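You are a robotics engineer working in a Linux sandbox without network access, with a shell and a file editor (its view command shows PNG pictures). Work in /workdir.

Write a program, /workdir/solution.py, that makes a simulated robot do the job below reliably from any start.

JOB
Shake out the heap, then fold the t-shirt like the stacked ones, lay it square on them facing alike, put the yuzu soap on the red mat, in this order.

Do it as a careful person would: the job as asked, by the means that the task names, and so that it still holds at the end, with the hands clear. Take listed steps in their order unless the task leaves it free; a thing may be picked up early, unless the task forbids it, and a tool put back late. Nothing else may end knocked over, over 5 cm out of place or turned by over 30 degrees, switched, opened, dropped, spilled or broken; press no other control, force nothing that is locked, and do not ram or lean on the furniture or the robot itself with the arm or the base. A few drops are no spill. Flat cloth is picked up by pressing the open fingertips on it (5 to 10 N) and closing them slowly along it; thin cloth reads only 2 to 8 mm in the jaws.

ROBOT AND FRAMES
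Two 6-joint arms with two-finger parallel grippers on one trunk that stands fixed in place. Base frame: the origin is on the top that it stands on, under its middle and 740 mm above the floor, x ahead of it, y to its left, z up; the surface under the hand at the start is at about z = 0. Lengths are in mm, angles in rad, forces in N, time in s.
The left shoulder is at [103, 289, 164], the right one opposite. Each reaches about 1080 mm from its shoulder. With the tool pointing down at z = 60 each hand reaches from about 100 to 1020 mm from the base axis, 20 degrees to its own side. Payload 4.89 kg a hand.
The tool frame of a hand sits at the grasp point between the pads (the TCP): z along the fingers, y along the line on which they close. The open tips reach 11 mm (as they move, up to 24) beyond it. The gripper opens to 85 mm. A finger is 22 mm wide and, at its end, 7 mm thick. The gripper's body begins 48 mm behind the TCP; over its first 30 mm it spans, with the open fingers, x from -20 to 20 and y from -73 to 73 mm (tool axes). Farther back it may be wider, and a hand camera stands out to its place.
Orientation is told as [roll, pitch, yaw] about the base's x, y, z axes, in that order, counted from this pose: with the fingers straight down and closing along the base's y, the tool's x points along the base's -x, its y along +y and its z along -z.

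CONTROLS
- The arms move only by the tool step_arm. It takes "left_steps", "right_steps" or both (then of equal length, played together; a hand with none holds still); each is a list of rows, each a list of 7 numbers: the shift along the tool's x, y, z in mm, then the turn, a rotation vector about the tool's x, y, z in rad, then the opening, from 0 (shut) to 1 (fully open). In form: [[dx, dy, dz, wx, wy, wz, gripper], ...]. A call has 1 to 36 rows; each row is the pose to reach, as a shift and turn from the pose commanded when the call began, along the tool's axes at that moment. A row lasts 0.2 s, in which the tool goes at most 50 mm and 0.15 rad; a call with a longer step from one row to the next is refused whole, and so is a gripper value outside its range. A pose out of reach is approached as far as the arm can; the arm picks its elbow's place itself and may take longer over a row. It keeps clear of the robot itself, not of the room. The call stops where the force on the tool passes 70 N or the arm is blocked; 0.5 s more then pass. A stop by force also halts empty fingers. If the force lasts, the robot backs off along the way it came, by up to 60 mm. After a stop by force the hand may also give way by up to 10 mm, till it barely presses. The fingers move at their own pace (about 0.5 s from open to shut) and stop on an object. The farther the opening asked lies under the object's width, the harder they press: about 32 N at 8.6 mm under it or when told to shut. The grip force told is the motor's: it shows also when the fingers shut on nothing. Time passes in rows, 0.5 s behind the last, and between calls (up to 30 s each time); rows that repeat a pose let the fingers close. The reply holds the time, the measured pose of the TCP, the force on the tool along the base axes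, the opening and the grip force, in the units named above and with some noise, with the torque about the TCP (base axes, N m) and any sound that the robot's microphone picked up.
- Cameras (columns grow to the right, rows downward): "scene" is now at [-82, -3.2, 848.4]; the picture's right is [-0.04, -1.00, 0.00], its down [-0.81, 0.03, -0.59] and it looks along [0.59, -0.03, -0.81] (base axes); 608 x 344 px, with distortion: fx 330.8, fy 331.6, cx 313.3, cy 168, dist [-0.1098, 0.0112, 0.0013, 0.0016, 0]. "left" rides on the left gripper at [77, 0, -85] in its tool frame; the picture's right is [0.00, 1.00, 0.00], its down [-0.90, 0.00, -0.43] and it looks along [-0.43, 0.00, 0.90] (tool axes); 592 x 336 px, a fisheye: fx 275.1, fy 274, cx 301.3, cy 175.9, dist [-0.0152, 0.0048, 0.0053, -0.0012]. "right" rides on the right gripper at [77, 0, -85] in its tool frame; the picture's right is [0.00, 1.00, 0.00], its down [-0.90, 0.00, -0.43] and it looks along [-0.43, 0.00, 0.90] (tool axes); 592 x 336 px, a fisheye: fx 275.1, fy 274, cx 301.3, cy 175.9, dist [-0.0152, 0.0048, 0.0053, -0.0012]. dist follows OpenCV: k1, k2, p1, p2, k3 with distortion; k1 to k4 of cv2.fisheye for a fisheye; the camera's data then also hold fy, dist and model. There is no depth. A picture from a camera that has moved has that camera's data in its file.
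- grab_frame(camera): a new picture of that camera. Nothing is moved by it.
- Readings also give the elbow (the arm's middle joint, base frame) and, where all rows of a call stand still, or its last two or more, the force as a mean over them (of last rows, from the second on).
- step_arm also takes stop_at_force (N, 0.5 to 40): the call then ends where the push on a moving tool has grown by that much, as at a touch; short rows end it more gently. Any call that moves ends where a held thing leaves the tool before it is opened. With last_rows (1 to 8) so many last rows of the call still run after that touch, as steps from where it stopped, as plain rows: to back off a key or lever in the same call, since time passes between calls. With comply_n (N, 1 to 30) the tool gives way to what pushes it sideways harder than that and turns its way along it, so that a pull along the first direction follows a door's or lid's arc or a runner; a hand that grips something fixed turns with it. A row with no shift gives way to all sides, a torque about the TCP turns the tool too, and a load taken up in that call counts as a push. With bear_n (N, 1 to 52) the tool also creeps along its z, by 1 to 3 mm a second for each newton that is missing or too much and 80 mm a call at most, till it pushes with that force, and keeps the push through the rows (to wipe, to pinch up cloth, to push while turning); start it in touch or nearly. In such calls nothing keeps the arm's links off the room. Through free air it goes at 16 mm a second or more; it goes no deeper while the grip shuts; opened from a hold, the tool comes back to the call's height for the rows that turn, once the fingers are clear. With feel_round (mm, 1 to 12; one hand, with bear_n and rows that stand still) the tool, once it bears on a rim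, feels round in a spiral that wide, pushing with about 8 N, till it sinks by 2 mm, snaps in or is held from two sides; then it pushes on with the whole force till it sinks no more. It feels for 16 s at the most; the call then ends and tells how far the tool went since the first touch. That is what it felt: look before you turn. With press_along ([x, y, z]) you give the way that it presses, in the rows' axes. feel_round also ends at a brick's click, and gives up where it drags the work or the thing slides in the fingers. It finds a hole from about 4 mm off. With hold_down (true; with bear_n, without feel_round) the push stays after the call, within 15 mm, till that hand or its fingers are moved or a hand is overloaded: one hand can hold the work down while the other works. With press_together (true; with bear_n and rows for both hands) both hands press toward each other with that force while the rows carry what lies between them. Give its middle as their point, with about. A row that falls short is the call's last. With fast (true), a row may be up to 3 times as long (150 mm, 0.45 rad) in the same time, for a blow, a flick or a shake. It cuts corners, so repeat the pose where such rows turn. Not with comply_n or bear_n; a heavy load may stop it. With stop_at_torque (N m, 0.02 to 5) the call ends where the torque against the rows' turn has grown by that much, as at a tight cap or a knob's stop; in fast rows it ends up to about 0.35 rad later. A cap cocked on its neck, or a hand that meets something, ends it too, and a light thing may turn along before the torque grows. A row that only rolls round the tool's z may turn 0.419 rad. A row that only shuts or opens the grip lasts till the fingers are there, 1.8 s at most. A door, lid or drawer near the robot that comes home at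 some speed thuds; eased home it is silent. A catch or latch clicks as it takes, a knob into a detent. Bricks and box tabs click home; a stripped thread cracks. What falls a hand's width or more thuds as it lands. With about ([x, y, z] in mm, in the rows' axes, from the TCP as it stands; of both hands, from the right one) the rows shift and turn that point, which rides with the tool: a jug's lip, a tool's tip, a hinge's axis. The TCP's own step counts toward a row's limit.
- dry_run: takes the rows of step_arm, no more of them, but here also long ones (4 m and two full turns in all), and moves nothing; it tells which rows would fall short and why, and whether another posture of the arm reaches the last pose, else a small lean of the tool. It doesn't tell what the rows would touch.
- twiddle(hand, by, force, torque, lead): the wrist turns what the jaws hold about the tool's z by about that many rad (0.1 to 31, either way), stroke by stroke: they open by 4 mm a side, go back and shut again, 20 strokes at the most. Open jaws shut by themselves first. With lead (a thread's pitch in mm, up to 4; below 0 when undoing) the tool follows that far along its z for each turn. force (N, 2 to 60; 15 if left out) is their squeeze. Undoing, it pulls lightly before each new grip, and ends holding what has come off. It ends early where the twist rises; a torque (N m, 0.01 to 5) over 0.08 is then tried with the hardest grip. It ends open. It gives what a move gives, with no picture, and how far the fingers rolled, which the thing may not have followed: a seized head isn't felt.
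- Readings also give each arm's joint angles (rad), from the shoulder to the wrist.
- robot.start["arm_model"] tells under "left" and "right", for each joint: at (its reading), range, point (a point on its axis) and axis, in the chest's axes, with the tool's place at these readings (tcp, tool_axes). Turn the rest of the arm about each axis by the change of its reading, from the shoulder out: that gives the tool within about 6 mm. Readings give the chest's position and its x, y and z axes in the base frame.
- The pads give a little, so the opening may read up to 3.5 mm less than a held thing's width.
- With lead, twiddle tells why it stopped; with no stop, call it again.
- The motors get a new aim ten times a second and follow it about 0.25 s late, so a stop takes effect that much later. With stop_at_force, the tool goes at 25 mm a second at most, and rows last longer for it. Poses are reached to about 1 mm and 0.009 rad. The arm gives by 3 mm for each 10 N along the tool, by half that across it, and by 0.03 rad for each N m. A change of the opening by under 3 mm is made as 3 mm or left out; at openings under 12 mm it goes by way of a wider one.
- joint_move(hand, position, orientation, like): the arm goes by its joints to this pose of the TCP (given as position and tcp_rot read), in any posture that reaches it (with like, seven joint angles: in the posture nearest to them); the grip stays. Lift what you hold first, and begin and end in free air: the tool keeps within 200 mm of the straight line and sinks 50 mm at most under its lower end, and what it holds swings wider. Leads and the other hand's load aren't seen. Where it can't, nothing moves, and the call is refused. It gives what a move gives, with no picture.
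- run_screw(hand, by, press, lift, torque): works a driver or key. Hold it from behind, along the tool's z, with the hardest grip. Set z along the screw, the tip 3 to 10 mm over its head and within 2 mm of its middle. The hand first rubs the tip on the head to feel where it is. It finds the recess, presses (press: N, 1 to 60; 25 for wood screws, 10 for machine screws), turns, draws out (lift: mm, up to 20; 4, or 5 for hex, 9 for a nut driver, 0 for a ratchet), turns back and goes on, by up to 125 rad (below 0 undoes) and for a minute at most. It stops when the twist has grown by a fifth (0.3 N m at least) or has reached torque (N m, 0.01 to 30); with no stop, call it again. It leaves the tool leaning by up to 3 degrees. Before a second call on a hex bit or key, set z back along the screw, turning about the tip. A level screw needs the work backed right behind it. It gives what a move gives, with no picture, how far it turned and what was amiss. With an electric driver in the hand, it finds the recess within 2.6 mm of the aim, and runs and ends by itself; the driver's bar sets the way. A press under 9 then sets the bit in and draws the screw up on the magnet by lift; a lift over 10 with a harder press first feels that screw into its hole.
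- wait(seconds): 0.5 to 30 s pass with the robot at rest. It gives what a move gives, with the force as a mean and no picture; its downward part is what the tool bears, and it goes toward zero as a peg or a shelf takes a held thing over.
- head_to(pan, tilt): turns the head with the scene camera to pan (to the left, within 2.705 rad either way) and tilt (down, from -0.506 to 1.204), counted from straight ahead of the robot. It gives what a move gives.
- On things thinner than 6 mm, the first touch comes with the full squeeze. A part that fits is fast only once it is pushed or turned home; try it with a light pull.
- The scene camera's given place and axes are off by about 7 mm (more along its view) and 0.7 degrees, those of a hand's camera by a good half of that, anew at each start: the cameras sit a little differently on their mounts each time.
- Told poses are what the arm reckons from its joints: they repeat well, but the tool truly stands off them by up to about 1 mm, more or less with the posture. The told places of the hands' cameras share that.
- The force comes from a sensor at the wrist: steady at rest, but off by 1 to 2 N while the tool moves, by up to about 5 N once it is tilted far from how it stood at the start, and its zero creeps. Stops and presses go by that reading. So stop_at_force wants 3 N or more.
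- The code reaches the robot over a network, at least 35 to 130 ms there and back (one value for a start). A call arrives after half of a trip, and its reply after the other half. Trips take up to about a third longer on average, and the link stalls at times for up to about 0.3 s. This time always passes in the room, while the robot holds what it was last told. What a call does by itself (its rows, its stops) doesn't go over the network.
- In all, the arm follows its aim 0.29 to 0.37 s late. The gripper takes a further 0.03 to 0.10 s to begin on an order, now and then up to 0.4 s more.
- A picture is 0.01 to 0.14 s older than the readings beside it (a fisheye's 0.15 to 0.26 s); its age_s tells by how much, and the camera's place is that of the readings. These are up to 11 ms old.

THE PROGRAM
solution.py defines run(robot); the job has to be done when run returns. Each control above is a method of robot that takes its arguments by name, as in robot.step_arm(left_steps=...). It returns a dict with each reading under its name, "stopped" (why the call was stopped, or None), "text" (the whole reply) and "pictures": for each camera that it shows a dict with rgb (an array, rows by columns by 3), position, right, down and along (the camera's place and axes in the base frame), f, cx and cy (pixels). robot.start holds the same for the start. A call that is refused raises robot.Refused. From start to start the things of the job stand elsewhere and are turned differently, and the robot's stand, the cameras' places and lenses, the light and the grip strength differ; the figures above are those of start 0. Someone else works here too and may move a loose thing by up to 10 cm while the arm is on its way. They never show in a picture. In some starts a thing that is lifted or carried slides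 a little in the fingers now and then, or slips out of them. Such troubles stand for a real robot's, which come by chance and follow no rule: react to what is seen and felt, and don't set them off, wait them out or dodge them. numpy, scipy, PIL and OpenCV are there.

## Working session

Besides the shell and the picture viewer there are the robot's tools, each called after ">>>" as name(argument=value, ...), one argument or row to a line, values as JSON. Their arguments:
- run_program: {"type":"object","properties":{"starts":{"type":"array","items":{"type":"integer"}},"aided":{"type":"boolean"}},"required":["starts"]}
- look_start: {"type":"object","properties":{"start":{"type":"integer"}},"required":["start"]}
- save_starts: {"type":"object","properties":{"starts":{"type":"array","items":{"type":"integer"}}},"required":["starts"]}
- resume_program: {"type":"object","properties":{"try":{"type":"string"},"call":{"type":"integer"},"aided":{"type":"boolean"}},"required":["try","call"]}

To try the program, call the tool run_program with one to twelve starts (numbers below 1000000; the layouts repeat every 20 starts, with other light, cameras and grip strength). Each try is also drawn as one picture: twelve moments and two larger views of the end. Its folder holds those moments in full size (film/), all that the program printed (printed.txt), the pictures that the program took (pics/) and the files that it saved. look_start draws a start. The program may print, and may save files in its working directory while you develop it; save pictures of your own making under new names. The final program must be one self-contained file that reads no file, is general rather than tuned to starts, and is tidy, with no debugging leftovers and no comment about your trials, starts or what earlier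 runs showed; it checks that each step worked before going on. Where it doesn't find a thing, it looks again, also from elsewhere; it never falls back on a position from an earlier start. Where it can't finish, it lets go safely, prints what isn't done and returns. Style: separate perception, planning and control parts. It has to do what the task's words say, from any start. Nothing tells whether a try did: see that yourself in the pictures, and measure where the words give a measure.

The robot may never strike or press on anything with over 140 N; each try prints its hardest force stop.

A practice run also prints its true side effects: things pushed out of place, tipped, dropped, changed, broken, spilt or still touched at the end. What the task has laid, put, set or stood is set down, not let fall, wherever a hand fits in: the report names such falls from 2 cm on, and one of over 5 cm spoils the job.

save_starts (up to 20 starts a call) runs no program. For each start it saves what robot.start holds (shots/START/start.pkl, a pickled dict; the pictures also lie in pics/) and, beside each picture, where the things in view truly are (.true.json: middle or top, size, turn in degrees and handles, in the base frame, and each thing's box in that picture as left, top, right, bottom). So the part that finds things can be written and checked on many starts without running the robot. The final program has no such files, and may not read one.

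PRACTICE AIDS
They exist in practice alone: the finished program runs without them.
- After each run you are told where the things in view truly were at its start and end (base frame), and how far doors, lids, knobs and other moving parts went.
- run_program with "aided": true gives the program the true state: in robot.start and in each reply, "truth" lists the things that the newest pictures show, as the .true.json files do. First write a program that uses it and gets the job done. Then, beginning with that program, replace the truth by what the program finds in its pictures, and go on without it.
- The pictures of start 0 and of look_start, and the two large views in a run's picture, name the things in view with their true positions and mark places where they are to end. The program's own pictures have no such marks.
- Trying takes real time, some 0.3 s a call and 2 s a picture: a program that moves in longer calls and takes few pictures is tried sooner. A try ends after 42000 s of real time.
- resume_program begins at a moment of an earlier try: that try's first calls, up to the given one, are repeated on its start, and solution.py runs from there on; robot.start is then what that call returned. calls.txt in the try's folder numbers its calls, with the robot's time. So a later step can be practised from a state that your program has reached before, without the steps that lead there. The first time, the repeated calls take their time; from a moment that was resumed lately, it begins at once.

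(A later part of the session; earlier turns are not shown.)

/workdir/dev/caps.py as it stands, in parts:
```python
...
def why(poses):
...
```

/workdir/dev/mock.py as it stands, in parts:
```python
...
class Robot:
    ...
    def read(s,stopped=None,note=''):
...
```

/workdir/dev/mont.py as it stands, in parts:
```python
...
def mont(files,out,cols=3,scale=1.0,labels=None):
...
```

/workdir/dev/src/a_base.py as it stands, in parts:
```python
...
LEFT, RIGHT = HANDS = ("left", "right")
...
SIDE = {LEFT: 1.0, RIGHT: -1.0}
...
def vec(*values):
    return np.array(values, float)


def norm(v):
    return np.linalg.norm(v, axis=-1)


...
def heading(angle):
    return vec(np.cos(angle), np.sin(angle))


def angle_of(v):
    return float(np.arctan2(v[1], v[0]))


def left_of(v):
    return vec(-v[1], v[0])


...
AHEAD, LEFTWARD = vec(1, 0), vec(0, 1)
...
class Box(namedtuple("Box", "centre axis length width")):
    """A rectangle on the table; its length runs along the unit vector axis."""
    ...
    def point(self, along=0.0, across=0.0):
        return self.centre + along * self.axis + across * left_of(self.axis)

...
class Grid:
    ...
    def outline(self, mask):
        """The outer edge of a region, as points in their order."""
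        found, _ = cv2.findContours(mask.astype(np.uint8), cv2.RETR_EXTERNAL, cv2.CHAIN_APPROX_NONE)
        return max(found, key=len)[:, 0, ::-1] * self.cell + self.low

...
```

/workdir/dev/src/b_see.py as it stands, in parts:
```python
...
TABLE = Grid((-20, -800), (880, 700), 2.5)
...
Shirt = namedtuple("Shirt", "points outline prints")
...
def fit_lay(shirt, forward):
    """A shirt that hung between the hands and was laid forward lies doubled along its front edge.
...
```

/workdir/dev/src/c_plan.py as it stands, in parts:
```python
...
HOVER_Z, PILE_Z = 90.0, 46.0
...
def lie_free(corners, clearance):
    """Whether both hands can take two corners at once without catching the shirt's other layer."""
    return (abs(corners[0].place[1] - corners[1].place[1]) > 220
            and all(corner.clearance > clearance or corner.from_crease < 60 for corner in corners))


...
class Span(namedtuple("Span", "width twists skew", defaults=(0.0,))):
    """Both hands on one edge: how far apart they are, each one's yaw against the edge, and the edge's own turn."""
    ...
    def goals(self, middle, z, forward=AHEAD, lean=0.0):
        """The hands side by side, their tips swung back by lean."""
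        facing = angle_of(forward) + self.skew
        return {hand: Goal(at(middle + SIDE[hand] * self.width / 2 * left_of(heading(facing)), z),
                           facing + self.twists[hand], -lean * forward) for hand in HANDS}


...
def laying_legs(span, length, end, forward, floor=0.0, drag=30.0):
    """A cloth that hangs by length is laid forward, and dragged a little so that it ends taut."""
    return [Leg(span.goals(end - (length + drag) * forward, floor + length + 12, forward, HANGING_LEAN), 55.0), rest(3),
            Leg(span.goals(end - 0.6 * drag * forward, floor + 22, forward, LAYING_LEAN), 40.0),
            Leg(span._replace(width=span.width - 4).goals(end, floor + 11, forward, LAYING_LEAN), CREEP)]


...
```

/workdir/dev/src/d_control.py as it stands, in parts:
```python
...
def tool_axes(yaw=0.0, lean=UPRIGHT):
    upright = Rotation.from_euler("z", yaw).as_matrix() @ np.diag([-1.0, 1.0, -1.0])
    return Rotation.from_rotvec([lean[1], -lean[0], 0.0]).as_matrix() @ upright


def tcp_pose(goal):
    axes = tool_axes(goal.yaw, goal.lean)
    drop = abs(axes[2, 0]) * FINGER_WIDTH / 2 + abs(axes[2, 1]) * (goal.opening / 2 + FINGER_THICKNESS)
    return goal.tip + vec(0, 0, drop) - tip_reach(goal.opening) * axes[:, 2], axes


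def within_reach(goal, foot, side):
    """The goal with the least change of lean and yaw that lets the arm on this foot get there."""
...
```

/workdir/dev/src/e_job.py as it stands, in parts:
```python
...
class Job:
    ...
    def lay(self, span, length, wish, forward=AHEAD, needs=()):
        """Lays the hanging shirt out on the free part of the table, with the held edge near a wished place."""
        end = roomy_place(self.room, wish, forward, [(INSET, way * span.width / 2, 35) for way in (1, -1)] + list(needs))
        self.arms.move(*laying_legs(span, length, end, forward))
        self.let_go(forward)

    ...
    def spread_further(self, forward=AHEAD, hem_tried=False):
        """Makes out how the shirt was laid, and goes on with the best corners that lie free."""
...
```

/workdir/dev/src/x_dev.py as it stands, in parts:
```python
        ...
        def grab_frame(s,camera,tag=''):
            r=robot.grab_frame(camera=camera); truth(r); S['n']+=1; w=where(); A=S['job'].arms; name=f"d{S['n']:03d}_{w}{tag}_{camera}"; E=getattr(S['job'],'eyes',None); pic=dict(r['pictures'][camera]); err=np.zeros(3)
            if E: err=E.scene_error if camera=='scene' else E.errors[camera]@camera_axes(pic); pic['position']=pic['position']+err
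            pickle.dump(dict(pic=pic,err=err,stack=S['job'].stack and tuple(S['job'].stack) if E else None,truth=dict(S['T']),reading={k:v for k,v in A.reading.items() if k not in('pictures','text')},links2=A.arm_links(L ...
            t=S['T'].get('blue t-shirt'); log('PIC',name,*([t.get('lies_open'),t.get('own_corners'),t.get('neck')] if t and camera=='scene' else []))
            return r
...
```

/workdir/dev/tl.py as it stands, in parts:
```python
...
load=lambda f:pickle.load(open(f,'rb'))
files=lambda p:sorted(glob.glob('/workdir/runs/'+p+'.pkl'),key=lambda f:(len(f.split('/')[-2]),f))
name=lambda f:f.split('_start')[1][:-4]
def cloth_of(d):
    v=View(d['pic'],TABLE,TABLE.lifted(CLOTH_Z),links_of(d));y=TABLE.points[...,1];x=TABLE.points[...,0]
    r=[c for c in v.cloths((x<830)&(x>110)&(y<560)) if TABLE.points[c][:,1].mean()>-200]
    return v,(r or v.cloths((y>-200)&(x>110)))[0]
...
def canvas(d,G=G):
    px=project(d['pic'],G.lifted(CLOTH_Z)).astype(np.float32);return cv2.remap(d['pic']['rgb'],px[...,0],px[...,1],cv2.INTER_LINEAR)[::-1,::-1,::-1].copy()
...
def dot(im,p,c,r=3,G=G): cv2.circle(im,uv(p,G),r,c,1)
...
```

View /tmp/park.png

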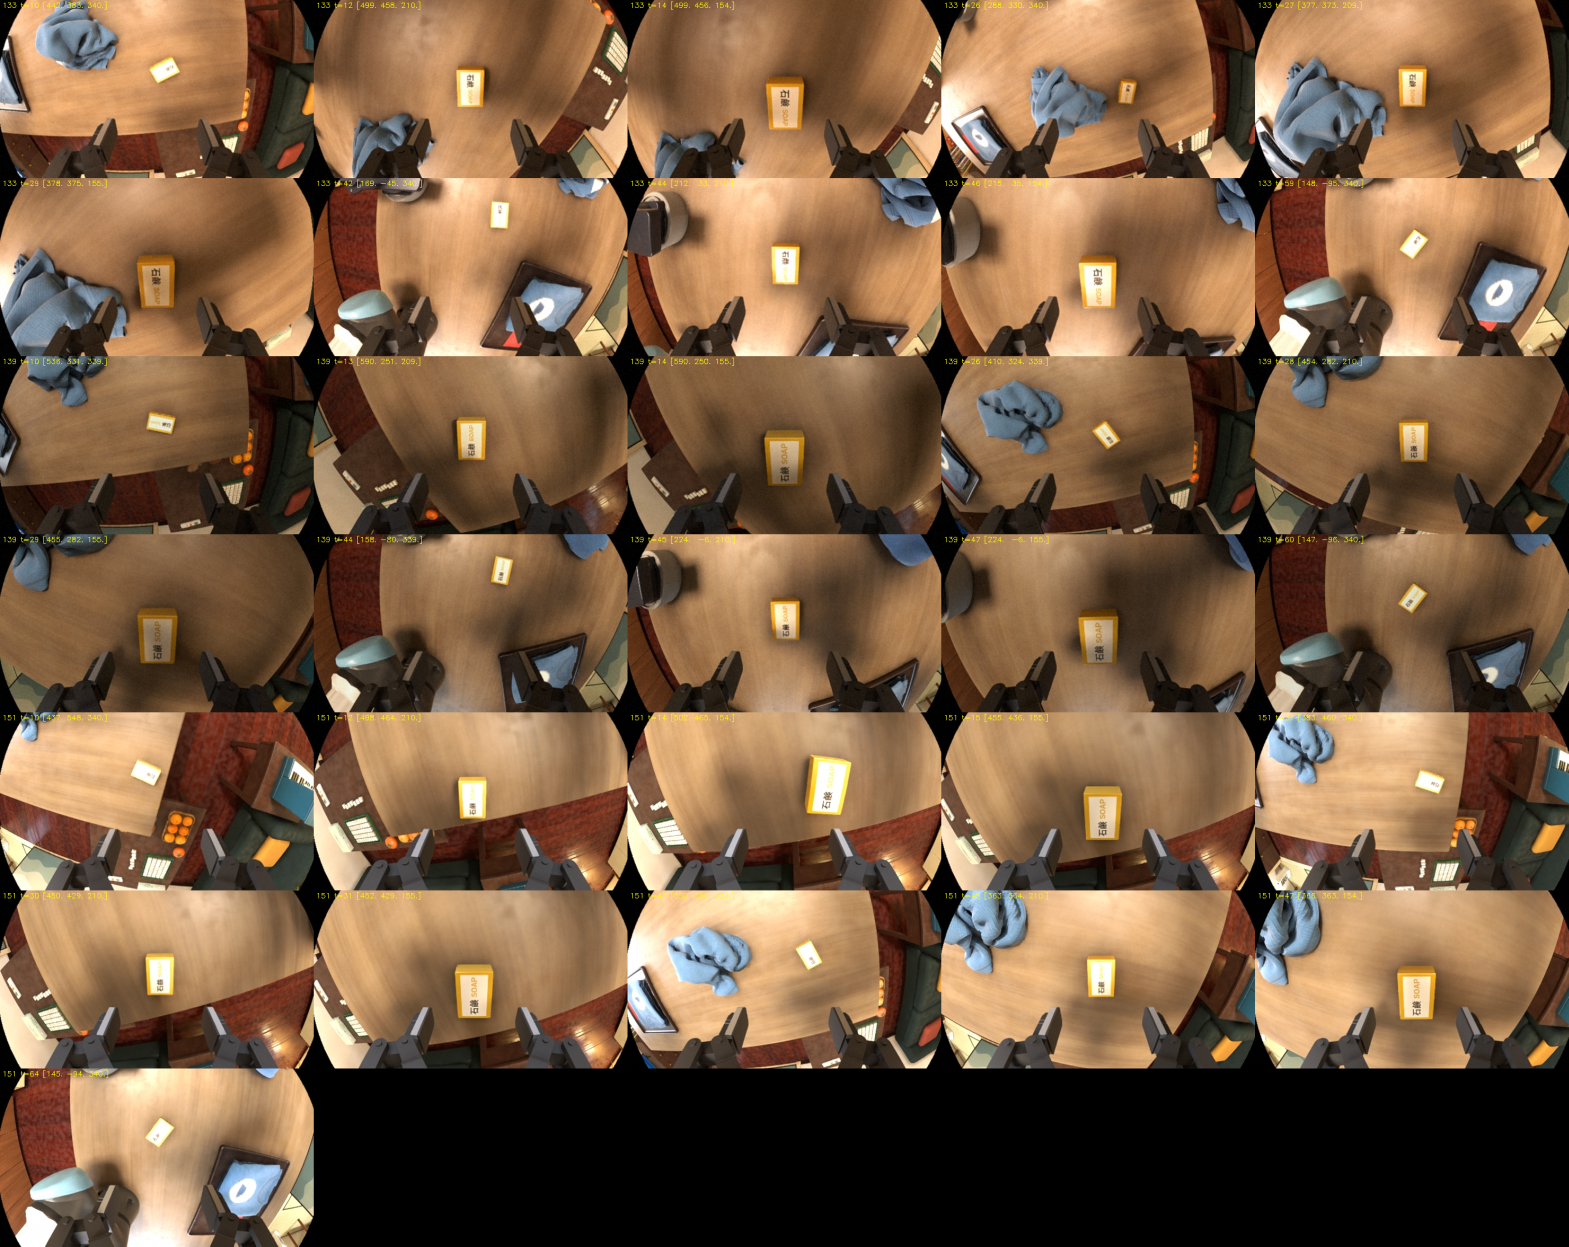

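View /tmp/p148.png

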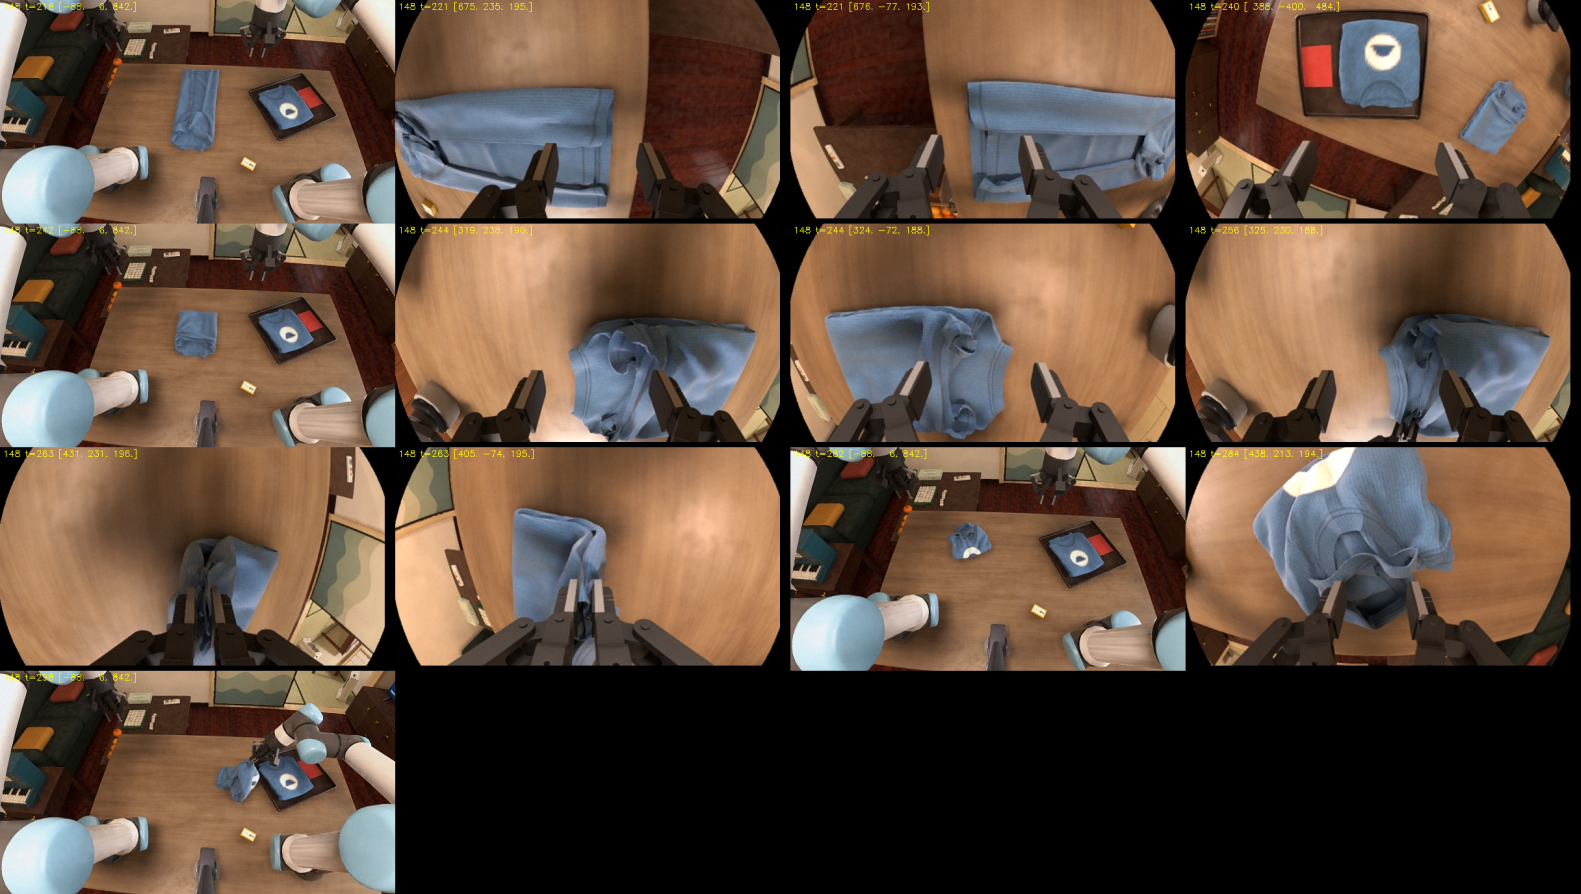

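```bash
cd /workdir; awk '$2>240 && $2<285' runs/028_start148/calls.txt; ls runs/028_start148/film; grep -h "FAILED" runs/02[016]_*/log.txt runs/019*/log.txt runs/017*/log.txt 2>/dev/null | cut -c1-170 | sed 's/[0-9.]\+/N/g' | sort | uniq -c | sort -rn | head -30
```

```text
123 241.3 s step_arm
124 241.5 s grab_frame
125 244.1 s step_arm
126 244.2 s grab_frame
127 244.3 s grab_frame
128 246.8 s step_arm
129 250.2 s step_arm
130 253.3 s step_arm
131 255.5 s step_arm
132 255.6 s grab_frame
133 258.1 s step_arm
134 261.5 s step_arm
135 263.1 s step_arm
136 263.2 s grab_frame
137 263.3 s grab_frame
138 268.6 s step_arm
139 269.7 s step_arm
140 270.7 s step_arm
141 274.6 s step_arm
142 277.0 s step_arm
143 278.4 s step_arm
144 279.8 s step_arm
145 281.5 s step_arm
146 281.6 s grab_frame
147 284.1 s step_arm
148 284.2 s grab_frame
00_0s.png
01_36s.png
02_84s.png
03_133s.png
04_188s.png
05_256s.png
06_340s.png
07_389s.png
08_447s.png
09_516s.png
10_581s.png
11_674s.png
      5 FAILED park_soapNmove_soap stopped in row N (left hand): the held thing left the tool; the commanded pose is now the measured one
      4 FAILED shake_outNspread_acrossNtrail the shirt does not hang out
      2 FAILED take_back the shirt did not lie square on the stack
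      2 FAILED put_soap_on_matNmove_soap stopped in row N (right hand): the held thing left the tool; the commanded pose is now the measured one
      2 FAILED  the shirt does not come flat
      1 FAILED spread_furtherNspread_by_hemNhang the shirt does not come flat
      1 FAILED spread_furtherNspread_by_hemNhang stopped in row N (left hand): the held thing left the tool; the commanded pose is now the measured one
      1 FAILED put_soap_on_matNmove_soapNtake_soap stopped in row N (right hand): the force on the tool passed its limit at N N (the readings are from after the stop); the comma
      1 FAILED put_soap_on_matNmove_soap the soap could not be put in its place
      1 FAILED put_on_stackNlift_packetNpinch the jaws did not get hold of the cloth
      1 FAILED park_soapNmove_soapNtake_soap the jaws did not close on the soap
      1 FAILED fold_in_half the second side did not fold over
      1 FAILED  the shirt does not hang out
```

```bash
cd /workdir/dev; cat > hemstat.py <<'EOF'
from tl import *
exec(open('/workdir/dev/src/c_plan.py').read())
ims=[];labs=[];import collections;C=collections.Counter()
for run in('020','021','026'):
  for f in files(run+'_start*/*spread_further.look_at_shirt_scene'):
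    d=load(f);v,c=cloth_of(d);sh=Shirt(TABLE.points[c],TABLE.outline(c),[]);lay=fit_lay(sh,AHEAD)
    dy=abs(lay.hem[0].place[1]-lay.hem[1].place[1]);free=all(k.clearance>100 or k.from_crease<60 for k in lay.hem);dist=norm(lay.hem[0].place-lay.hem[1].place)
    kind='nomatch' if lay.match<.8 else 'hem' if lie_free(lay.hem,100) else 'sleeves' if lie_free(lay.sleeves,45) else 'steep hem' if free and dist>260 else 'other'
    C[kind]+=1
    if kind in('steep hem','other'):
        im=canvas(d)
        for k in lay.hem: dot(im,k.place,(0,0,255),5)
        for k in lay.sleeves: dot(im,k.place,(0,255,0),5)
        ims.append(im);labs.append('%s %s dy %.0f m %.2f'%(name(f)[:8],kind,dy,lay.match))
print(C);mont(ims,'/tmp/hemstat.png',6,0.65,labs)
EOF
timeout 560 python3 hemstat.py
```

```text
Counter({'hem': 44, 'sleeves': 30, 'other': 20, 'nomatch': 6, 'steep hem': 2})
```

```bash
cd /workdir; for r in runs/026_start108 runs/020_start68 runs/026_start119 runs/021_start99 runs/021_start96 runs/026_start100; do echo == $r; grep -n "put_on_stack " $r/log.txt | cut -c1-420; grep -n "put_on_stack.let_go " $r/log.txt | cut -c1-300; done; grep -h "short by\|blocked\|itself" runs/02[016]_*/log.txt | cut -c1-330 | head -40; sed -n 1,40p dev/src/x_dev.py | cut -c1-330
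```

```text
== runs/026_start108
299:  t=374.6 real=5081 put_on_stack l:[ 487. -260.   82.] F[-0.  1.  2.] w8.0 g25 r:[ 563. -392.   82.] F[-3. -1.  4.] w7.7 g24 
303:  t=377.4 real=5133 put_on_stack.let_go l:[ 535. -236.  189.] F[ 0.  0. -0.] w30.4 g0 r:[ 610. -368.  190.] F[-0. -1. -0.] w29.6 g0 
== runs/020_start68
207:  t=217.5 real=3836 put_on_stack l:[ 478. -267.   82.] F[-2. -0.  6.] w7.1 g34 r:[ 556. -409.   80.] F[-2. -2.  2.] w7.6 g20 
211:  t=220.4 real=3918 put_on_stack.let_go l:[ 526. -243.  189.] F[ 1.  0. -0.] w30.4 g0 r:[ 604. -386.  187.] F[ 1. -0.  0.] w30.0 g0 
== runs/026_start119
186:  t=196.0 real=2754 put_on_stack l:[ 491. -251.   81.] F[-4. -0.  5.] w8.0 g30 r:[ 575. -399.   80.] F[-3. -1.  4.] w6.7 g31 
190:  t=198.5 real=2818 put_on_stack.let_go l:[ 539. -228.  187.] F[ 0.  0. -0.] w29.4 g0 r:[ 623. -376.  187.] F[ 0. -1. -0.] w29.4 g0 
== runs/021_start99
269:  t=295.5 real=4786 put_on_stack l:[ 480. -245.   79.] F[-3.  1.  4.] w9.9 g20 r:[ 560. -405.   81.] F[-0.  0.  2.] w8.2 g23 
482:  t=559.1 real=7950 put_on_stack l:[ 480. -245.   80.] F[-4.  1.  4.] w8.9 g24 r:[ 563. -404.   81.] F[1. 0. 2.] w7.9 g15 
273:  t=298.9 real=4850 put_on_stack.let_go l:[ 529. -223.  185.] F[-1. -0. -0.] w30.0 g0 r:[ 608. -382.  188.] F[ 0.  1. -1.] w30.0 g0 
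486:  t=561.6 real=7995 put_on_stack.let_go l:[ 528. -223.  186.] F[-1. -1. -2.] w30.0 g0 r:[ 611. -383.  189.] F[-0. -0. -0.] w30.0 g0 
== runs/021_start96
263:  t=310.6 real=5005 put_on_stack l:[ 495. -246.   80.] F[-3.  0.  4.] w8.4 g23 r:[ 550. -400.   81.] F[-1. -0.  1.] w8.0 g20 
267:  t=314.3 real=5066 put_on_stack.let_go l:[ 544. -226.  187.] F[ 0. -0.  0.] w29.6 g0 r:[ 600. -380.  188.] F[-0.  1. -0.] w29.6 g0 
== runs/026_start100
237:  t=258.5 real=3425 put_on_stack l:[ 510. -252.   81.] F[-2.  1.  3.] w7.0 g38 r:[ 576. -405.   82.] F[-1. -3.  4.] w7.0 g39 
241:  t=261.9 real=3469 put_on_stack.let_go l:[ 560. -232.  187.] F[0. 0. 1.] w30.0 g0 r:[ 625. -385.  188.] F[-0. -0.  0.] w29.6 g0 


import pickle, time, sys, traceback
STARTS=%STARTS%
_run=run
def run(robot):
    G=globals(); t0=time.time(); f=open('log.txt','w'); S={'n':0,'T':{},'job':None}
    p=vec(*robot.start['left_position'],*robot.start['right_position']); idx=min(STARTS,key=lambda k:norm(p-STARTS[k]))
    np.set_printoptions(precision=2,suppress=True,linewidth=250)
    def log(*a): print(*a,file=f,flush=True)
    def where():
        fr=sys._getframe(); names=[]
        while fr:
            if isinstance(fr.f_locals.get('self'),Job) and fr.f_code.co_name not in('<lambda>','<dictcomp>','<genexpr>','<listcomp>','fold_and_stack'): names.append(fr.f_code.co_name); S['job']=fr.f_locals['self']
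            fr=fr.f_back
        return '.'.join(names[::-1])
    def truth(r):
        for t in r.get('truth') or []:
            k=t['name']
            if k.startswith('folded'): k+=str(int(t.get('centre',t.get('top',[0,0,0]))[2]//12))
            S['T'][k]=t
    class Proxy:
        start=robot.start; Refused=robot.Refused; head_to=staticmethod(robot.head_to)
        def step_arm(s,**k):
            r=robot.step_arm(**k)
            log(f"  t={r['time_s']} real={time.time()-t0:.0f} {where()}",*[f"{h[0]}:{np.round(r[h+'_position'])} F{np.round(r[h+'_ft_force'])} w{r[h+'_gripper_width']} g{r[h+'_grip_force']:.0f}" for h in HANDS],str(r['stopped'] or '')[:110],*[l[:200] for l in r['text'].split('\n') if 'sound' in l or 'short by' in l])
            return r
        def grab_frame(s,camera,tag=''):
            r=robot.grab_frame(camera=camera); truth(r); S['n']+=1; w=where(); A=S['job'].arms; name=f"d{S['n']:03d}_{w}{tag}_{camera}"; E=getattr(S['job'],'eyes',None); pic=dict(r['pictures'][camera]); err=np.zeros(3)
            if E: err=E.scene_error if camera=='scene' else E.errors[camera]@camera_axes(pic); pic['position']=pic['position']+err
            pickle.dump(dict(pic=pic,err=err,stack=S['job'].stack and tuple(S['job'].stack) if E else None,truth=dict(S['T']),reading={k:v for k,v in A.reading.items() if k not in('pictures','text')},links2=A.arm_links(LEFT)+A.arm_links(RIGHT) if camera=='scene' else A.finger_links(camera)),open(name+'.pkl','wb'))
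            t=S['T'].get('blue t-shirt'); log('PIC',name,*([t.get('lies_open'),t.get('own_corners'),t.get('neck')] if t and camera=='scene' else []))
            return r
    P=Proxy(); truth(robot.start)
    def show(v):
        if isinstance(v,np.ndarray): return str(v) if v.size<5 else '..'
        if isinstance(v,(tuple,list)): return '('+' '.join(map(show,v))+')'
        if isinstance(v,dict): return '{'+' '.join(k[0]+':'+show(x) for k,x in v.items())+'}'
        return f'{v:.2f}' if isinstance(v,float) else str(v)
    def watch(owner,name,before=None,after=None,tell=True):
```

```bash
cd /workdir; cp solution.py dev/old/solution028.py; cat > solution.py <<'EOF'
def run(robot):
    print(robot.start["stopped"]); print(robot.start["text"][:1800])
    for c in ("scene", "left", "right"):
        robot.grab_frame(camera=c)
EOF
```

```text
(no output)
```

>>> resume_program(
  try="028_start148",
  call=138,
)

```text
start 148: the program ran to its end; ended at 269 s after 3 calls; force stops 0; side effects: nightwear tee is still touched; picture: runs/029_start148/film.png
truly, at the start (base frame, mm): blue t-shirt middle [399.0, 155.0, 37.0], its own corners (two of the hem, then the upper outer ends) [[397.0, 82.0, 3.0], [377.0, 166.0, 20.0], [499.0, 174.0, 1.0], [324.0, 98.0, 1.0]], the middle of its top edge [444.0, 249.0, 3.0], 17% lying open; yuzu soap middle [619.0, 490.0, 12.0], turned -106.0 degrees; red mat top [544.0, -523.0, 6.0], turned -65.0 degrees; folded blue t-shirt middle [460.0, -364.0, 36.0], turned -63.0 degrees; folded blue t-shirt middle [473.0, -365.0, 15.0], turned -66.0 degrees
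truly, at the end (base frame, mm): blue t-shirt middle [338.0, -421.0, 157.0], its own corners (two of the hem, then the upper outer ends) [[330.0, -384.0, 251.0], [374.0, -463.0, 265.0], [325.0, -388.0, 176.0], [353.0, -432.0, 183.0]], the middle of its top edge [334.0, -436.0, 259.0], 7% lying open; yuzu soap middle [158.0, -168.0, 12.0], turned 63.0 degrees; red mat top [544.0, -523.0, 6.0], turned -65.0 degrees; folded blue t-shirt middle [460.0, -364.0, 36.0], turned -63.0 degrees; folded blue t-shirt middle [473.0, -365.0, 15.0], turned -66.0 degrees; black guest tray middle [491.0, -412.0, 10.0], turned -65.0 degrees
None
time_s: 268.6
left_position: [303.5, -356.5, 261.6]
left_tcp_rot: [-0.278, 0.112, -0.742]
left_ft_force: [0.3, -0.7, -0.8]
left_wrist_torque: [0.01, 0.01, -0.06]
left_gripper_width: 7.6
left_grip_force: 24.3
left_joint angles: [1.012, 0.799, 0.0, 0.681, 1.449, 1.274, 0.281]
left_elbow: [215.9, 157.9, 459.9]
left hand out of reach, approached as far as the arm can: row 22 (row 22: the arm would meet the other arm; short by 3.0 mm and 0.0 rad)
right_position: [397.8, -478.8, 266.4]
right_tcp_rot: [0.286, -0.111, 2.4]
right_ft_force: [0.0, 0.0, -0.8]
right_wrist_torque: [0.09, 0.01, -0.06]
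right_gripper_width: 8.4
right_grip_force: 22.2
right_joint angles: [-0.401, -0.248, 0.0, 1.969, 1.518, 1.803, -2.794]
right_elbow: [-32.9, -373.1, 576.0]
left joints allow a turn about the tool's z of: [3.316, -2.618]
right joints allow a turn about the tool's z of: [5.76, -0.175]
chest position: [-0.0, -0.1, 164.0]
chest axes: [[1.0, -0.0001, 0.0], [0.0001, 1.0, 0.0], [0.0, 0.0, 1.0]]
head pan, tilt: [0.08, 1.03]
```

```bash
cd /workdir; cp dev/old/solution028.py solution.py; cat dev/caps.py; ls runs/029_start148/pics; grep -h "meet the other arm" runs/*/log.txt runs/*/printed.txt 2>/dev/null | cut -c1-260 | head -20
```

```text
import numpy as np
from kin import *
BASE={'left':np.array([60,420,164.]),'right':np.array([60,-420,164.])}
def aik(h,P,R):
    """analytic link points (elbow up, standard posture) -> capsules or None"""
    B=BASE[h];w=P-242*R[:,2];d=w-B;r=np.hypot(*d[:2]);s=1 if h=='left' else -1
    if r<135:return None
    a=np.arctan2(d[1],d[0])+s*np.arcsin(127/r);f=np.array([np.cos(a),np.sin(a),0]);l=s*np.array([np.sin(a),-np.cos(a),0])
    k=np.cross(R[:,2],l)*-s
    k=np.cross(l,R[:,2]);k/=np.linalg.norm(k)+1e-9
    if (k@f if abs(R[2,2])>.3 else k[2])<0:k=-k
    w2=w-100*k;w1=w2-127*l;e=w1-B;D=np.linalg.norm(e)
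    if D>812 or D<125:return None
    x=(425**2-392**2+D*D)/(2*D);u=e/D;n=np.array([0,0,1.])*(u@f)-f*u[2]
    el=B+u*x+n*np.sqrt(425**2-x*x)
    cam=P+77*R[:,0]-85*R[:,2]
    return dict(D=D,caps=[(B-[0,0,164],B+[0,0,20],66),(B,B+150*l,62),(B+138*l,el+138*l,50),(el+150*l,el,60),(el,w1,42),(w1-15*l,w2,42),(w2-15*k,w,42),(w-15*R[:,2],P-90*R[:,2],42),(P-70*R[:,2]+45*R[:,1],P-70*R[:,2]-45*R[:,1],25),(cam,cam-15*R[:,2],25),(P-60*R[:,2],P,15)])
def segd(a,b,c,d):
    t=np.linspace(0,1,9)[:,None];p=a+t*(b-a);v=d-c;s=np.clip((p-c)@v/(v@v),0,1)[:,None]
    return np.linalg.norm(p-c-s*v,axis=1).min()
MAST=(np.array([0,0,0.]),np.array([-40,0,850.]),25)
def clear(poses):
    A={h:aik(h,*poses[h]) for h in poses}
    if any(a is None for a in A.values()):return -200
    m=min(min(800-a['D'],a['D']-135) for a in A.values())
    for a in A.values():
        for c in a['caps'][2:]: m=min(m,segd(c[0],c[1],*MAST[:2])-c[2]-MAST[2])
        for c in a['caps'][6:]:
            for d in a['caps'][:3]: m=min(m,segd(c[0],c[1],d[0],d[1])-c[2]-d[2])
    if len(A)==2:
        for c in A['left']['caps']:
            for d in A['right']['caps']:
                m=min(m,segd(d[0],d[1],c[0],c[1])-c[2]-d[2] if np.linalg.norm(d[1]-d[0])<np.linalg.norm(c[1]-c[0]) else segd(c[0],c[1],d[0],d[1])-c[2]-d[2])
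    return m
def why(poses):
    A={h:aik(h,*poses[h]) for h in poses};o=[]
    for h,a in A.items():
        o+=[(800-a['D'],h[0]+'far'),(a['D']-135,h[0]+'near')]
        o+=[(segd(c[0],c[1],*MAST[:2])-c[2]-MAST[2],h[0]+'mast') for c in a['caps'][2:]]
        o+=[(segd(c[0],c[1],d[0],d[1])-c[2]-d[2],h[0]+'self') for c in a['caps'][6:] for d in a['caps'][:3]]
    for i,c in enumerate(A['left']['caps']):
        for j,d in enumerate(A['right']['caps']): o.append((min(segd(d[0],d[1],c[0],c[1]),segd(c[0],c[1],d[0],d[1]))-c[2]-d[2],f'L{i}R{j}'))
    v,n=min(o);return round(v),n
170_scene.json
170_scene.png
171_left.json
171_left.png
172_right.json
172_right.png
  t=164.8 real=2448 fold_sides.fold l:[648.  94.  49.] F[ 0.  0. -1.] w29.9 r:[288. 168.  48.] F[ 1.  1. -0.] w29.7  right hand out of reach, approached as far as the arm can: row 3 (row 3: the arm would meet the other arm; short by 7.0 mm and 0.0 rad)
  t=170.6 real=2540 fold_sides.fold l:[669.  93.  49.] F[-0. -2. -3.] w29.6 r:[287. 155.  49.] F[-1.  2. -2.] w30.0  right hand out of reach, approached as far as the arm can: row 3 (row 3: the arm would meet the other arm; short by 3.0 mm and 0.0 rad)
  t=274.7 real=4833 put_on_stack l:[ 304. -242.   91.] F[1. 0. 1.] w29.9 r:[ 334. -443.   90.] F[ 0. -0.  0.] w29.5  left hand out of reach, approached as far as the arm can: row 4 (row 4: the arm would meet the other arm; short by 7.0 mm and 0.0 rad)
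  t=137.1 real=1622 spread_further.spread_by_hem l:[620. 172. 449.] F[-2. -0. -0.] w2.6 r:[290. 170. 510.] F[ 3.  0. -1.] w3.2  right hand out of reach, approached as far as the arm can: row 9 (row 9: the arm would meet the other arm; short by 60.0 mm and 0.03
  t=251.2 real=3339 spread_further.spread_by_hem l:[617. 171. 452.] F[-2. -0. -0.] w2.9 r:[293. 171. 506.] F[ 2.  0. -1.] w2.9  right hand out of reach, approached as far as the arm can: row 9 (row 9: the arm would meet the other arm; short by 56.0 mm and 0.03
  t=148.7 real=1834 spread_further.spread_by_hem l:[626. 171. 451.] F[-2.  0.  0.] w2.4 r:[284. 170. 511.] F[ 2. -0. -1.] w3.3  right hand out of reach, approached as far as the arm can: row 9 (row 9: the arm would meet the other arm; short by 60.0 mm and 0.05
  t=32.6 real=56 fold.put_soap_on_mat.move_soap.search_soap l:[ 160. -171.  254.] F[ 1.  0. -0.] w74.0 g0 r:[ 297. -148.  352.] F[ 0. -0.  0.] w57.2 g0  right hand out of reach, approached as far as the arm can: row 3 (row 3: the arm would meet the other arm; 
  t=34.3 real=59 withdraw l:[ 160. -171.  257.] F[ 0. -1. -1.] w60.0 g0 r:[ 297. -148.  357.] F[ 0.  0. -1.] w60.0 g0  left hand out of reach, approached as far as the arm can: row 1 (row 1: the arm would meet the other arm; short by 21.0 mm and 0.0 rad)
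  t=31.6 real=72 fold.put_soap_on_mat.move_soap.search_soap l:[ 162. -172.  254.] F[-0.  0.  0.] w74.1 g0 r:[ 299. -147.  354.] F[-0.  1.  0.] w57.2 g0  right hand out of reach, approached as far as the arm can: row 3 (row 3: the arm would meet the other arm; 
  t=33.0 real=74 withdraw l:[ 162. -172.  259.] F[-0. -1.  0.] w60.1 g0 r:[ 299. -147.  357.] F[ 0.  0. -1.] w60.3 g0  left hand out of reach, approached as far as the arm can: row 1 (row 1: the arm would meet the other arm; short by 20.0 mm and 0.0 rad)
  t=32.9 real=52 fold.put_soap_on_mat.move_soap.search_soap l:[ 160. -169.  254.] F[-0.  1. -0.] w74.1 g0 r:[ 298. -147.  353.] F[0. 0. 0.] w56.7 g0  right hand out of reach, approached as far as the arm can: row 3 (row 3: the arm would meet the other arm; sho
  t=34.6 real=54 withdraw l:[ 160. -169.  259.] F[-0.  0. -0.] w60.1 g0 r:[ 298. -147.  357.] F[ 0. -0.  0.] w60.1 g0  left hand out of reach, approached as far as the arm can: row 1 (row 1: the arm would meet the other arm; short by 20.0 mm and 0.0 rad)
  t=31.7 real=56 fold.put_soap_on_mat.move_soap.search_soap l:[ 161. -170.  254.] F[-0.  0.  0.] w74.0 g0 r:[ 299. -146.  354.] F[ 0. -0. -0.] w57.1 g0  right hand out of reach, approached as far as the arm can: row 3 (row 3: the arm would meet the other arm; 
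  t=33.2 real=58 withdraw l:[ 161. -170.  258.] F[-0.  0.  0.] w60.0 g0 r:[ 298. -147.  358.] F[ 0. -0. -0.] w60.0 g0  left hand out of reach, approached as far as the arm can: row 1 (row 1: the arm would meet the other arm; short by 20.0 mm and 0.0 rad)
  t=31.0 real=52 fold.put_soap_on_mat.move_soap.search_soap l:[ 161. -171.  254.] F[ 0. -1. -0.] w74.1 g0 r:[ 298. -147.  353.] F[0. 0. 0.] w57.7 g0  right hand out of reach, approached as far as the arm can: row 3 (row 3: the arm would meet the other arm; sho
  t=32.5 real=53 withdraw l:[ 162. -171.  257.] F[ 0. -0.  0.] w60.1 g0 r:[ 298. -147.  357.] F[0. 1. 1.] w60.8 g0  left hand out of reach, approached as far as the arm can: row 1 (row 1: the arm would meet the other arm; short by 21.0 mm and 0.0 rad)
  t=47.8 real=87 fold.put_soap_on_mat.move_soap.search_soap l:[ 159. -169.  254.] F[ 0.  0. -0.] w75.1 g0 r:[ 296. -148.  352.] F[ 1.  0. -0.] w57.2 g0  right hand out of reach, approached as far as the arm can: row 3 (row 3: the arm would meet the other arm; 
  t=49.5 real=88 withdraw l:[ 159. -169.  257.] F[0. 0. 0.] w60.1 g0 r:[ 296. -148.  355.] F[-0.  0. -0.] w60.3 g0  left hand out of reach, approached as far as the arm can: row 1 (row 1: the arm would meet the other arm; short by 21.0 mm and 0.0 rad)
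  t=31.8 real=61 fold.put_soap_on_mat.move_soap.search_soap l:[ 161. -172.  254.] F[-0.  0. -0.] w74.0 g0 r:[ 298. -147.  352.] F[0. 0. 0.] w57.2 g0  right hand out of reach, approached as far as the arm can: row 3 (row 3: the arm would meet the other arm; sho
  t=33.2 real=63 withdraw l:[ 161. -172.  257.] F[-0. -0. -0.] w60.0 g0 r:[ 298. -147.  357.] F[ 0. -0. -0.] w60.4 g0  left hand out of reach, approached as far as the arm can: row 1 (row 1: the arm would meet the other arm; short by 21.0 mm and 0.0 rad)
```

View /workdir/runs/029_start148/film.png

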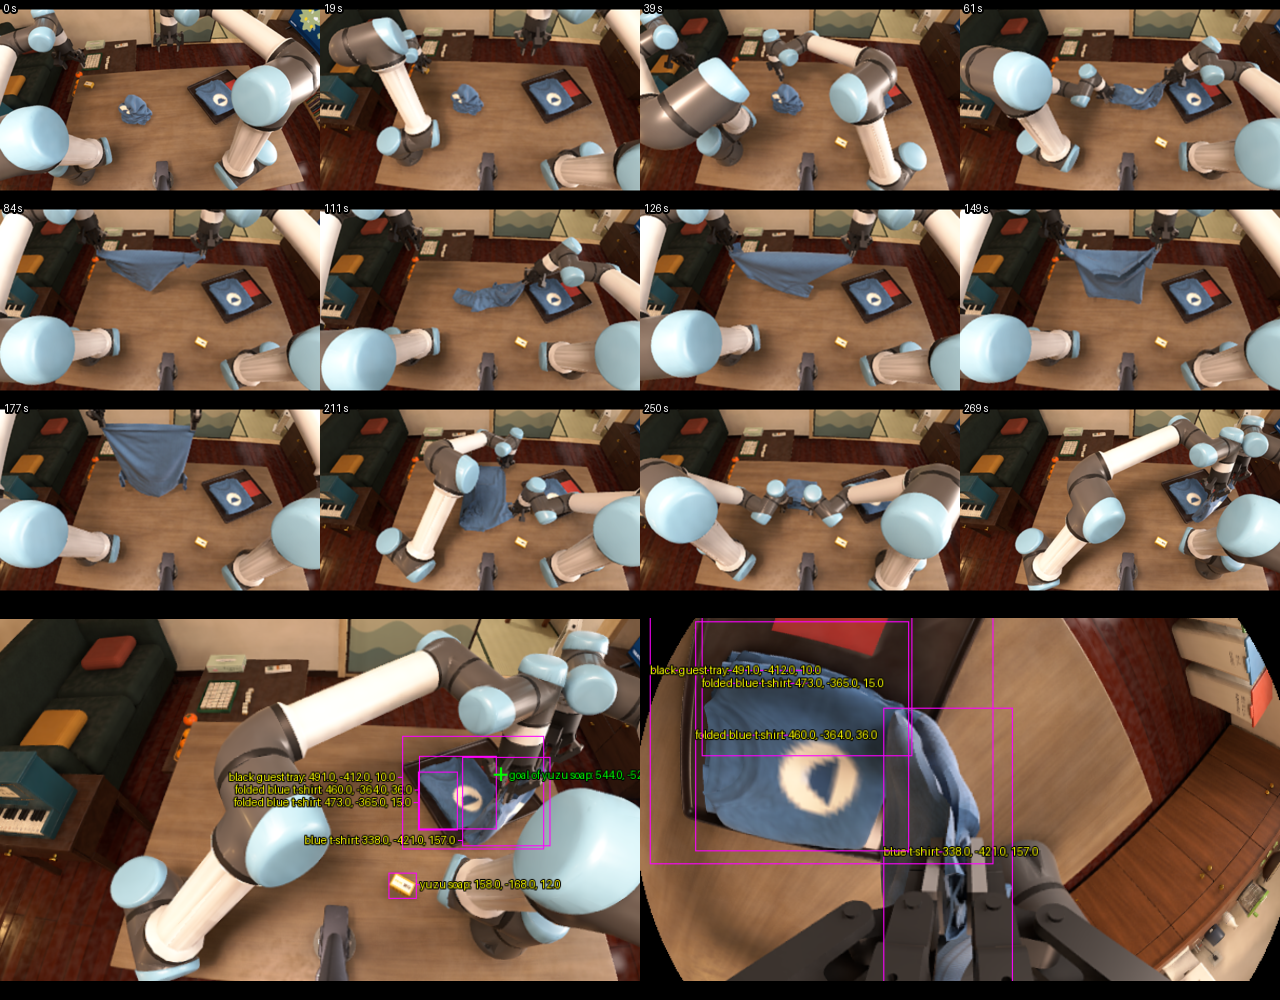

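```bash
cd /workdir/dev; cat > splay.py <<'EOF'
import sys;sys.path.insert(0,'/workdir')
import caps,json,glob
from solution import *
np.set_printoptions(precision=0,suppress=True,linewidth=200)
feet=caps.BASE
P={'left':(vec(303.5,-356.5,261.6),Rotation.from_euler('xyz',[-0.278,0.112,-0.742]).as_matrix()@tool_axes()),'right':(vec(397.8,-478.8,266.4),Rotation.from_euler('xyz',[0.286,-0.111,2.4]).as_matrix()@tool_axes())}
print('at the stop',caps.why(P))
stacks={}
for n in range(40):
    for c in('scene','right'):
        for t in json.load(open(f'/workdir/shots/{n}/pics/000_{c}.true.json'))['things']:
            if t['name'].startswith('folded') and t['centre'][2]>30: stacks[n%20]=Box(np.array(t['centre'][:2]),heading(np.radians(t['yaw']+90)),244,215)
stacks.setdefault(14,Box(vec(387,-455),heading(np.radians(-24.5)),244,215))
stacks[20]=Box(vec(400,-380),heading(.5),244,215);stacks[21]=Box(vec(400,-450),heading(.4),244,215);stacks[22]=Box(vec(420,-280),heading(.5),244,215)
def test(S,skew,sl,sr,width=155):
    span=Span(width,{LEFT:-np.pi/2-skew+.35*0,RIGHT:np.pi/2-skew},skew);length=193;end=S.point(84,3)
    worst=(999,'')
    for leg in laying_legs(span,length,end,S.axis,PILE_Z,15.)[:3:2]:
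        g={h:x._replace(lean=x.lean-SIDE[h]*(sl if h==LEFT else sr)*left_of(S.axis)) for h,x in leg.goals.items()}
        w=caps.why({h:tcp_pose(within_reach(x,feet[h],SIDE[h])) for h,x in g.items()})
        yield '%4d%-6s'%w
if __name__=='__main__':
  for n,S in sorted(stacks.items()):
    print('%2d'%n,S.centre,'%3.0f'%np.degrees(angle_of(S.axis)),*['|'+''.join(test(S,sk,sl,sr)) for sk,sl,sr in((0,0,0),(.18,0,0),(.18,.12,0),(.18,0,.12),(.18,.12,.12))])
EOF
python3 splay.py
```

```text
at the stop (-1, 'L7R6')Traceback (most recent call last):
  File "/workdir/dev/splay.py", line 24, in <module>
    print('%2d'%n,S.centre,'%3.0f'%np.degrees(angle_of(S.axis)),*['|'+''.join(test(S,sk,sl,sr)) for sk,sl,sr in((0,0,0),(.18,0,0),(.18,.12,0),(.18,0,.12),(.18,.12,.12))])
                                                                      ~~~~~~~^^^^^^^^^^^^^^^^^^
  File "/workdir/dev/splay.py", line 20, in test
    w=caps.why({h:tcp_pose(within_reach(x,feet[h],SIDE[h])) for h,x in g.items()})
                           ~~~~~~~~~~~~^^^^^^^^^^^^^^^^^^^
  File "/workdir/solution.py", line 691, in within_reach
    helpful = unit(goal.tip[:2] - foot[:2]) * np.sign(excess(goal.lean[None])[0])
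                                                      ~~~~~~^^^^^^^^^^^^^^^^^
  File "/workdir/solution.py", line 686, in excess
    wrist = wrists(leans)
  File "/workdir/solution.py", line 683, in wrists
    return goal.tip - (TCP_TO_WRIST + tip_reach(goal.opening)) * along - foot
                                      ~~~~~~~~~^^^^^^^^^^^^^^
  File "/workdir/solution.py", line 64, in tip_reach
    return np.sqrt(57.15 ** 2 - (opening / 2 - 5) ** 2) - 33.0
                                 ~~~~~~~~^~~
TypeError: unsupported operand type(s) for /: 'NoneType' and 'int'
```

```bash
cd /workdir/dev; sed -i 's/x._replace(lean=/x._replace(opening=0.,lean=/' splay.py; python3 splay.py; grep -h "put_on_stack.lift_packet l" ../runs/02[16]_*/log.txt | python3 -c "
import sys,re,numpy as np
for l in sys.stdin:
    a,b=[np.array(m.split(),float) for m in re.findall(r'[lr]:\[([^\]]*)\]',l)];print(round(np.linalg.norm((a-b)[:2])),end=' ')"
```

```text
at the stop (-1, 'L7R6')
 0 [ 465. -356.]  20 |  33L6R6    43lfar   |  17L7R6    46L7R6   |  43L7R6    75L7R6   |  35lfar    47lfar   |  68L7R6    79lfar  
 1 [ 434. -338.]   7 |  53L6R6    27lfar   |  41L7R6    33lfar   |  69L7R6    63lfar   |  61L7R6    33lfar   |  90L7R6    63lfar  
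 2 [ 465. -348.] -17 |  34lfar    17lfar   |  42lfar    14lfar   |  65lfar    15lfar   |  42lfar    14lfar   |  65lfar    15lfar  
 3 [ 496. -361.]   5 |  19lfar    13lfar   |  23lfar    12lfar   |  54lfar    10lfar   |  23lfar    12lfar   |  54lfar    10lfar  
 4 [ 486. -328.] -20 |  37lfar    15lfar   |  46lfar    15lfar   |  67lfar    15lfar   |  46lfar    15lfar   |  67lfar    15lfar  
 5 [ 457. -312.]  15 |  50L6R6    61lfar   |  37L7R5    55L7R6   |  65L7R6    84L7R7   |  58L7R6    66lfar   |  86L7R6    97L7R7  
 6 [ 517. -377.]  -5 |   8lfar    18lfar   |   5lfar    16lfar   |  28lfar    16lfar   |   5lfar    16lfar   |  28lfar    16lfar  
 7 [ 406. -374.]  10 |  37L6R6    29lfar   |  22L7R6    34lfar   |  48L7R6    65lfar   |  41L7R6    34lfar   |  70L7R6    65lfar  
 8 [ 460. -364.]  27 |  18L6R6    51L6R6   |   1L7R6    38L7R6   |  28L7R6    66L6R6   |  25L7R6    62L7R6   |  55L7R6    91L7R6  
 9 [ 466. -377.] -13 |  13lfar    17lfar   |  21lfar    17lfar   |  46lfar    17lfar   |  21lfar    17lfar   |  46lfar    17lfar  
10 [ 507. -336.]  -6 |  29lfar    16lfar   |  36lfar    13lfar   |  63lfar    14lfar   |  36lfar    13lfar   |  63lfar    14lfar  
11 [ 467. -293.]   2 |  67L6R6    18lfar   |  59L7R6    27lfar   |  84L7R7    53lfar   |  84L7R6    27lfar   |  97L7R7    53lfar  
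12 [ 493. -296.]  18 |  51L6R6    58lfar   |  38L7R5    54L7R6   |  66L7R6    84L7R7   |  59L7R6    63lfar   |  88L7R6    95lfar  
13 [ 459. -261.]  -2 |  71L6R6    32lfar   |  66L7R6    41lfar   |  84L7R7    65lfar   |  84L7R7    41lfar   |  97L7R7    65lfar  
14 [ 385. -454.] -24 |  11lfar    18lfar   |   8lfar    18lfar   |   9lfar    18lfar   |   8lfar    18lfar   |   9lfar    18lfar  
15 [ 506. -323.]  -4 |  40lfar    12lfar   |  47lfar    12lfar   |  75lfar    10lfar   |  47lfar    12lfar   |  75lfar    10lfar  
16 [ 452. -355.]  21 |  30L6R6    56lfar   |  14L7R6    45L7R6   |  40L7R6    74L7R6   |  36L7R6    60lfar   |  65L7R6    93lfar  
17 [ 461. -305.]  20 |  45L6R6    62L6R6   |  31L7R6    52L7R6   |  57L7R6    81L7R6   |  51L7R6    78L7R6   |  80L7R6    97L7R7  
18 [ 441. -324.]   7 |  57L6R6    32lfar   |  45L7R6    39lfar   |  74L7R5    68lfar   |  66L7R6    39lfar   |  95L7R6    68lfar  
19 [ 458. -359.]  24 |  24L6R6    54L6R6   |   8L7R6    42L7R6   |  35L7R6    70L7R6   |  31L7R6    64lfar   |  60L7R6    95L7R6  
20 [ 400. -380.]  29 |   1L6R6    47L6R6   | -14L7R6    33L7R6   |  14L7R6    60L7R6   |  12L7R6    56L7R6   |  43L7R6    85L7R6  
21 [ 400. -450.]  23 |  20lfar    22lfar   |  16L7R6    23lfar   |  15L7R6    53L7R6   |  21lfar    23lfar   |  20lfar    57lfar  
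22 [ 420. -280.]  29 |  35L6R6    59L6R6   |  20L7R6    48L7R6   |  46L7R6    77L7R6   |  40L7R6    74L7R6   |  70L7R6    97L7R7  
179 167 162 173 179 163 174 173 167 166 167 182 185 169 177 162 178 175 157 168 168 165 176 169 174 
```

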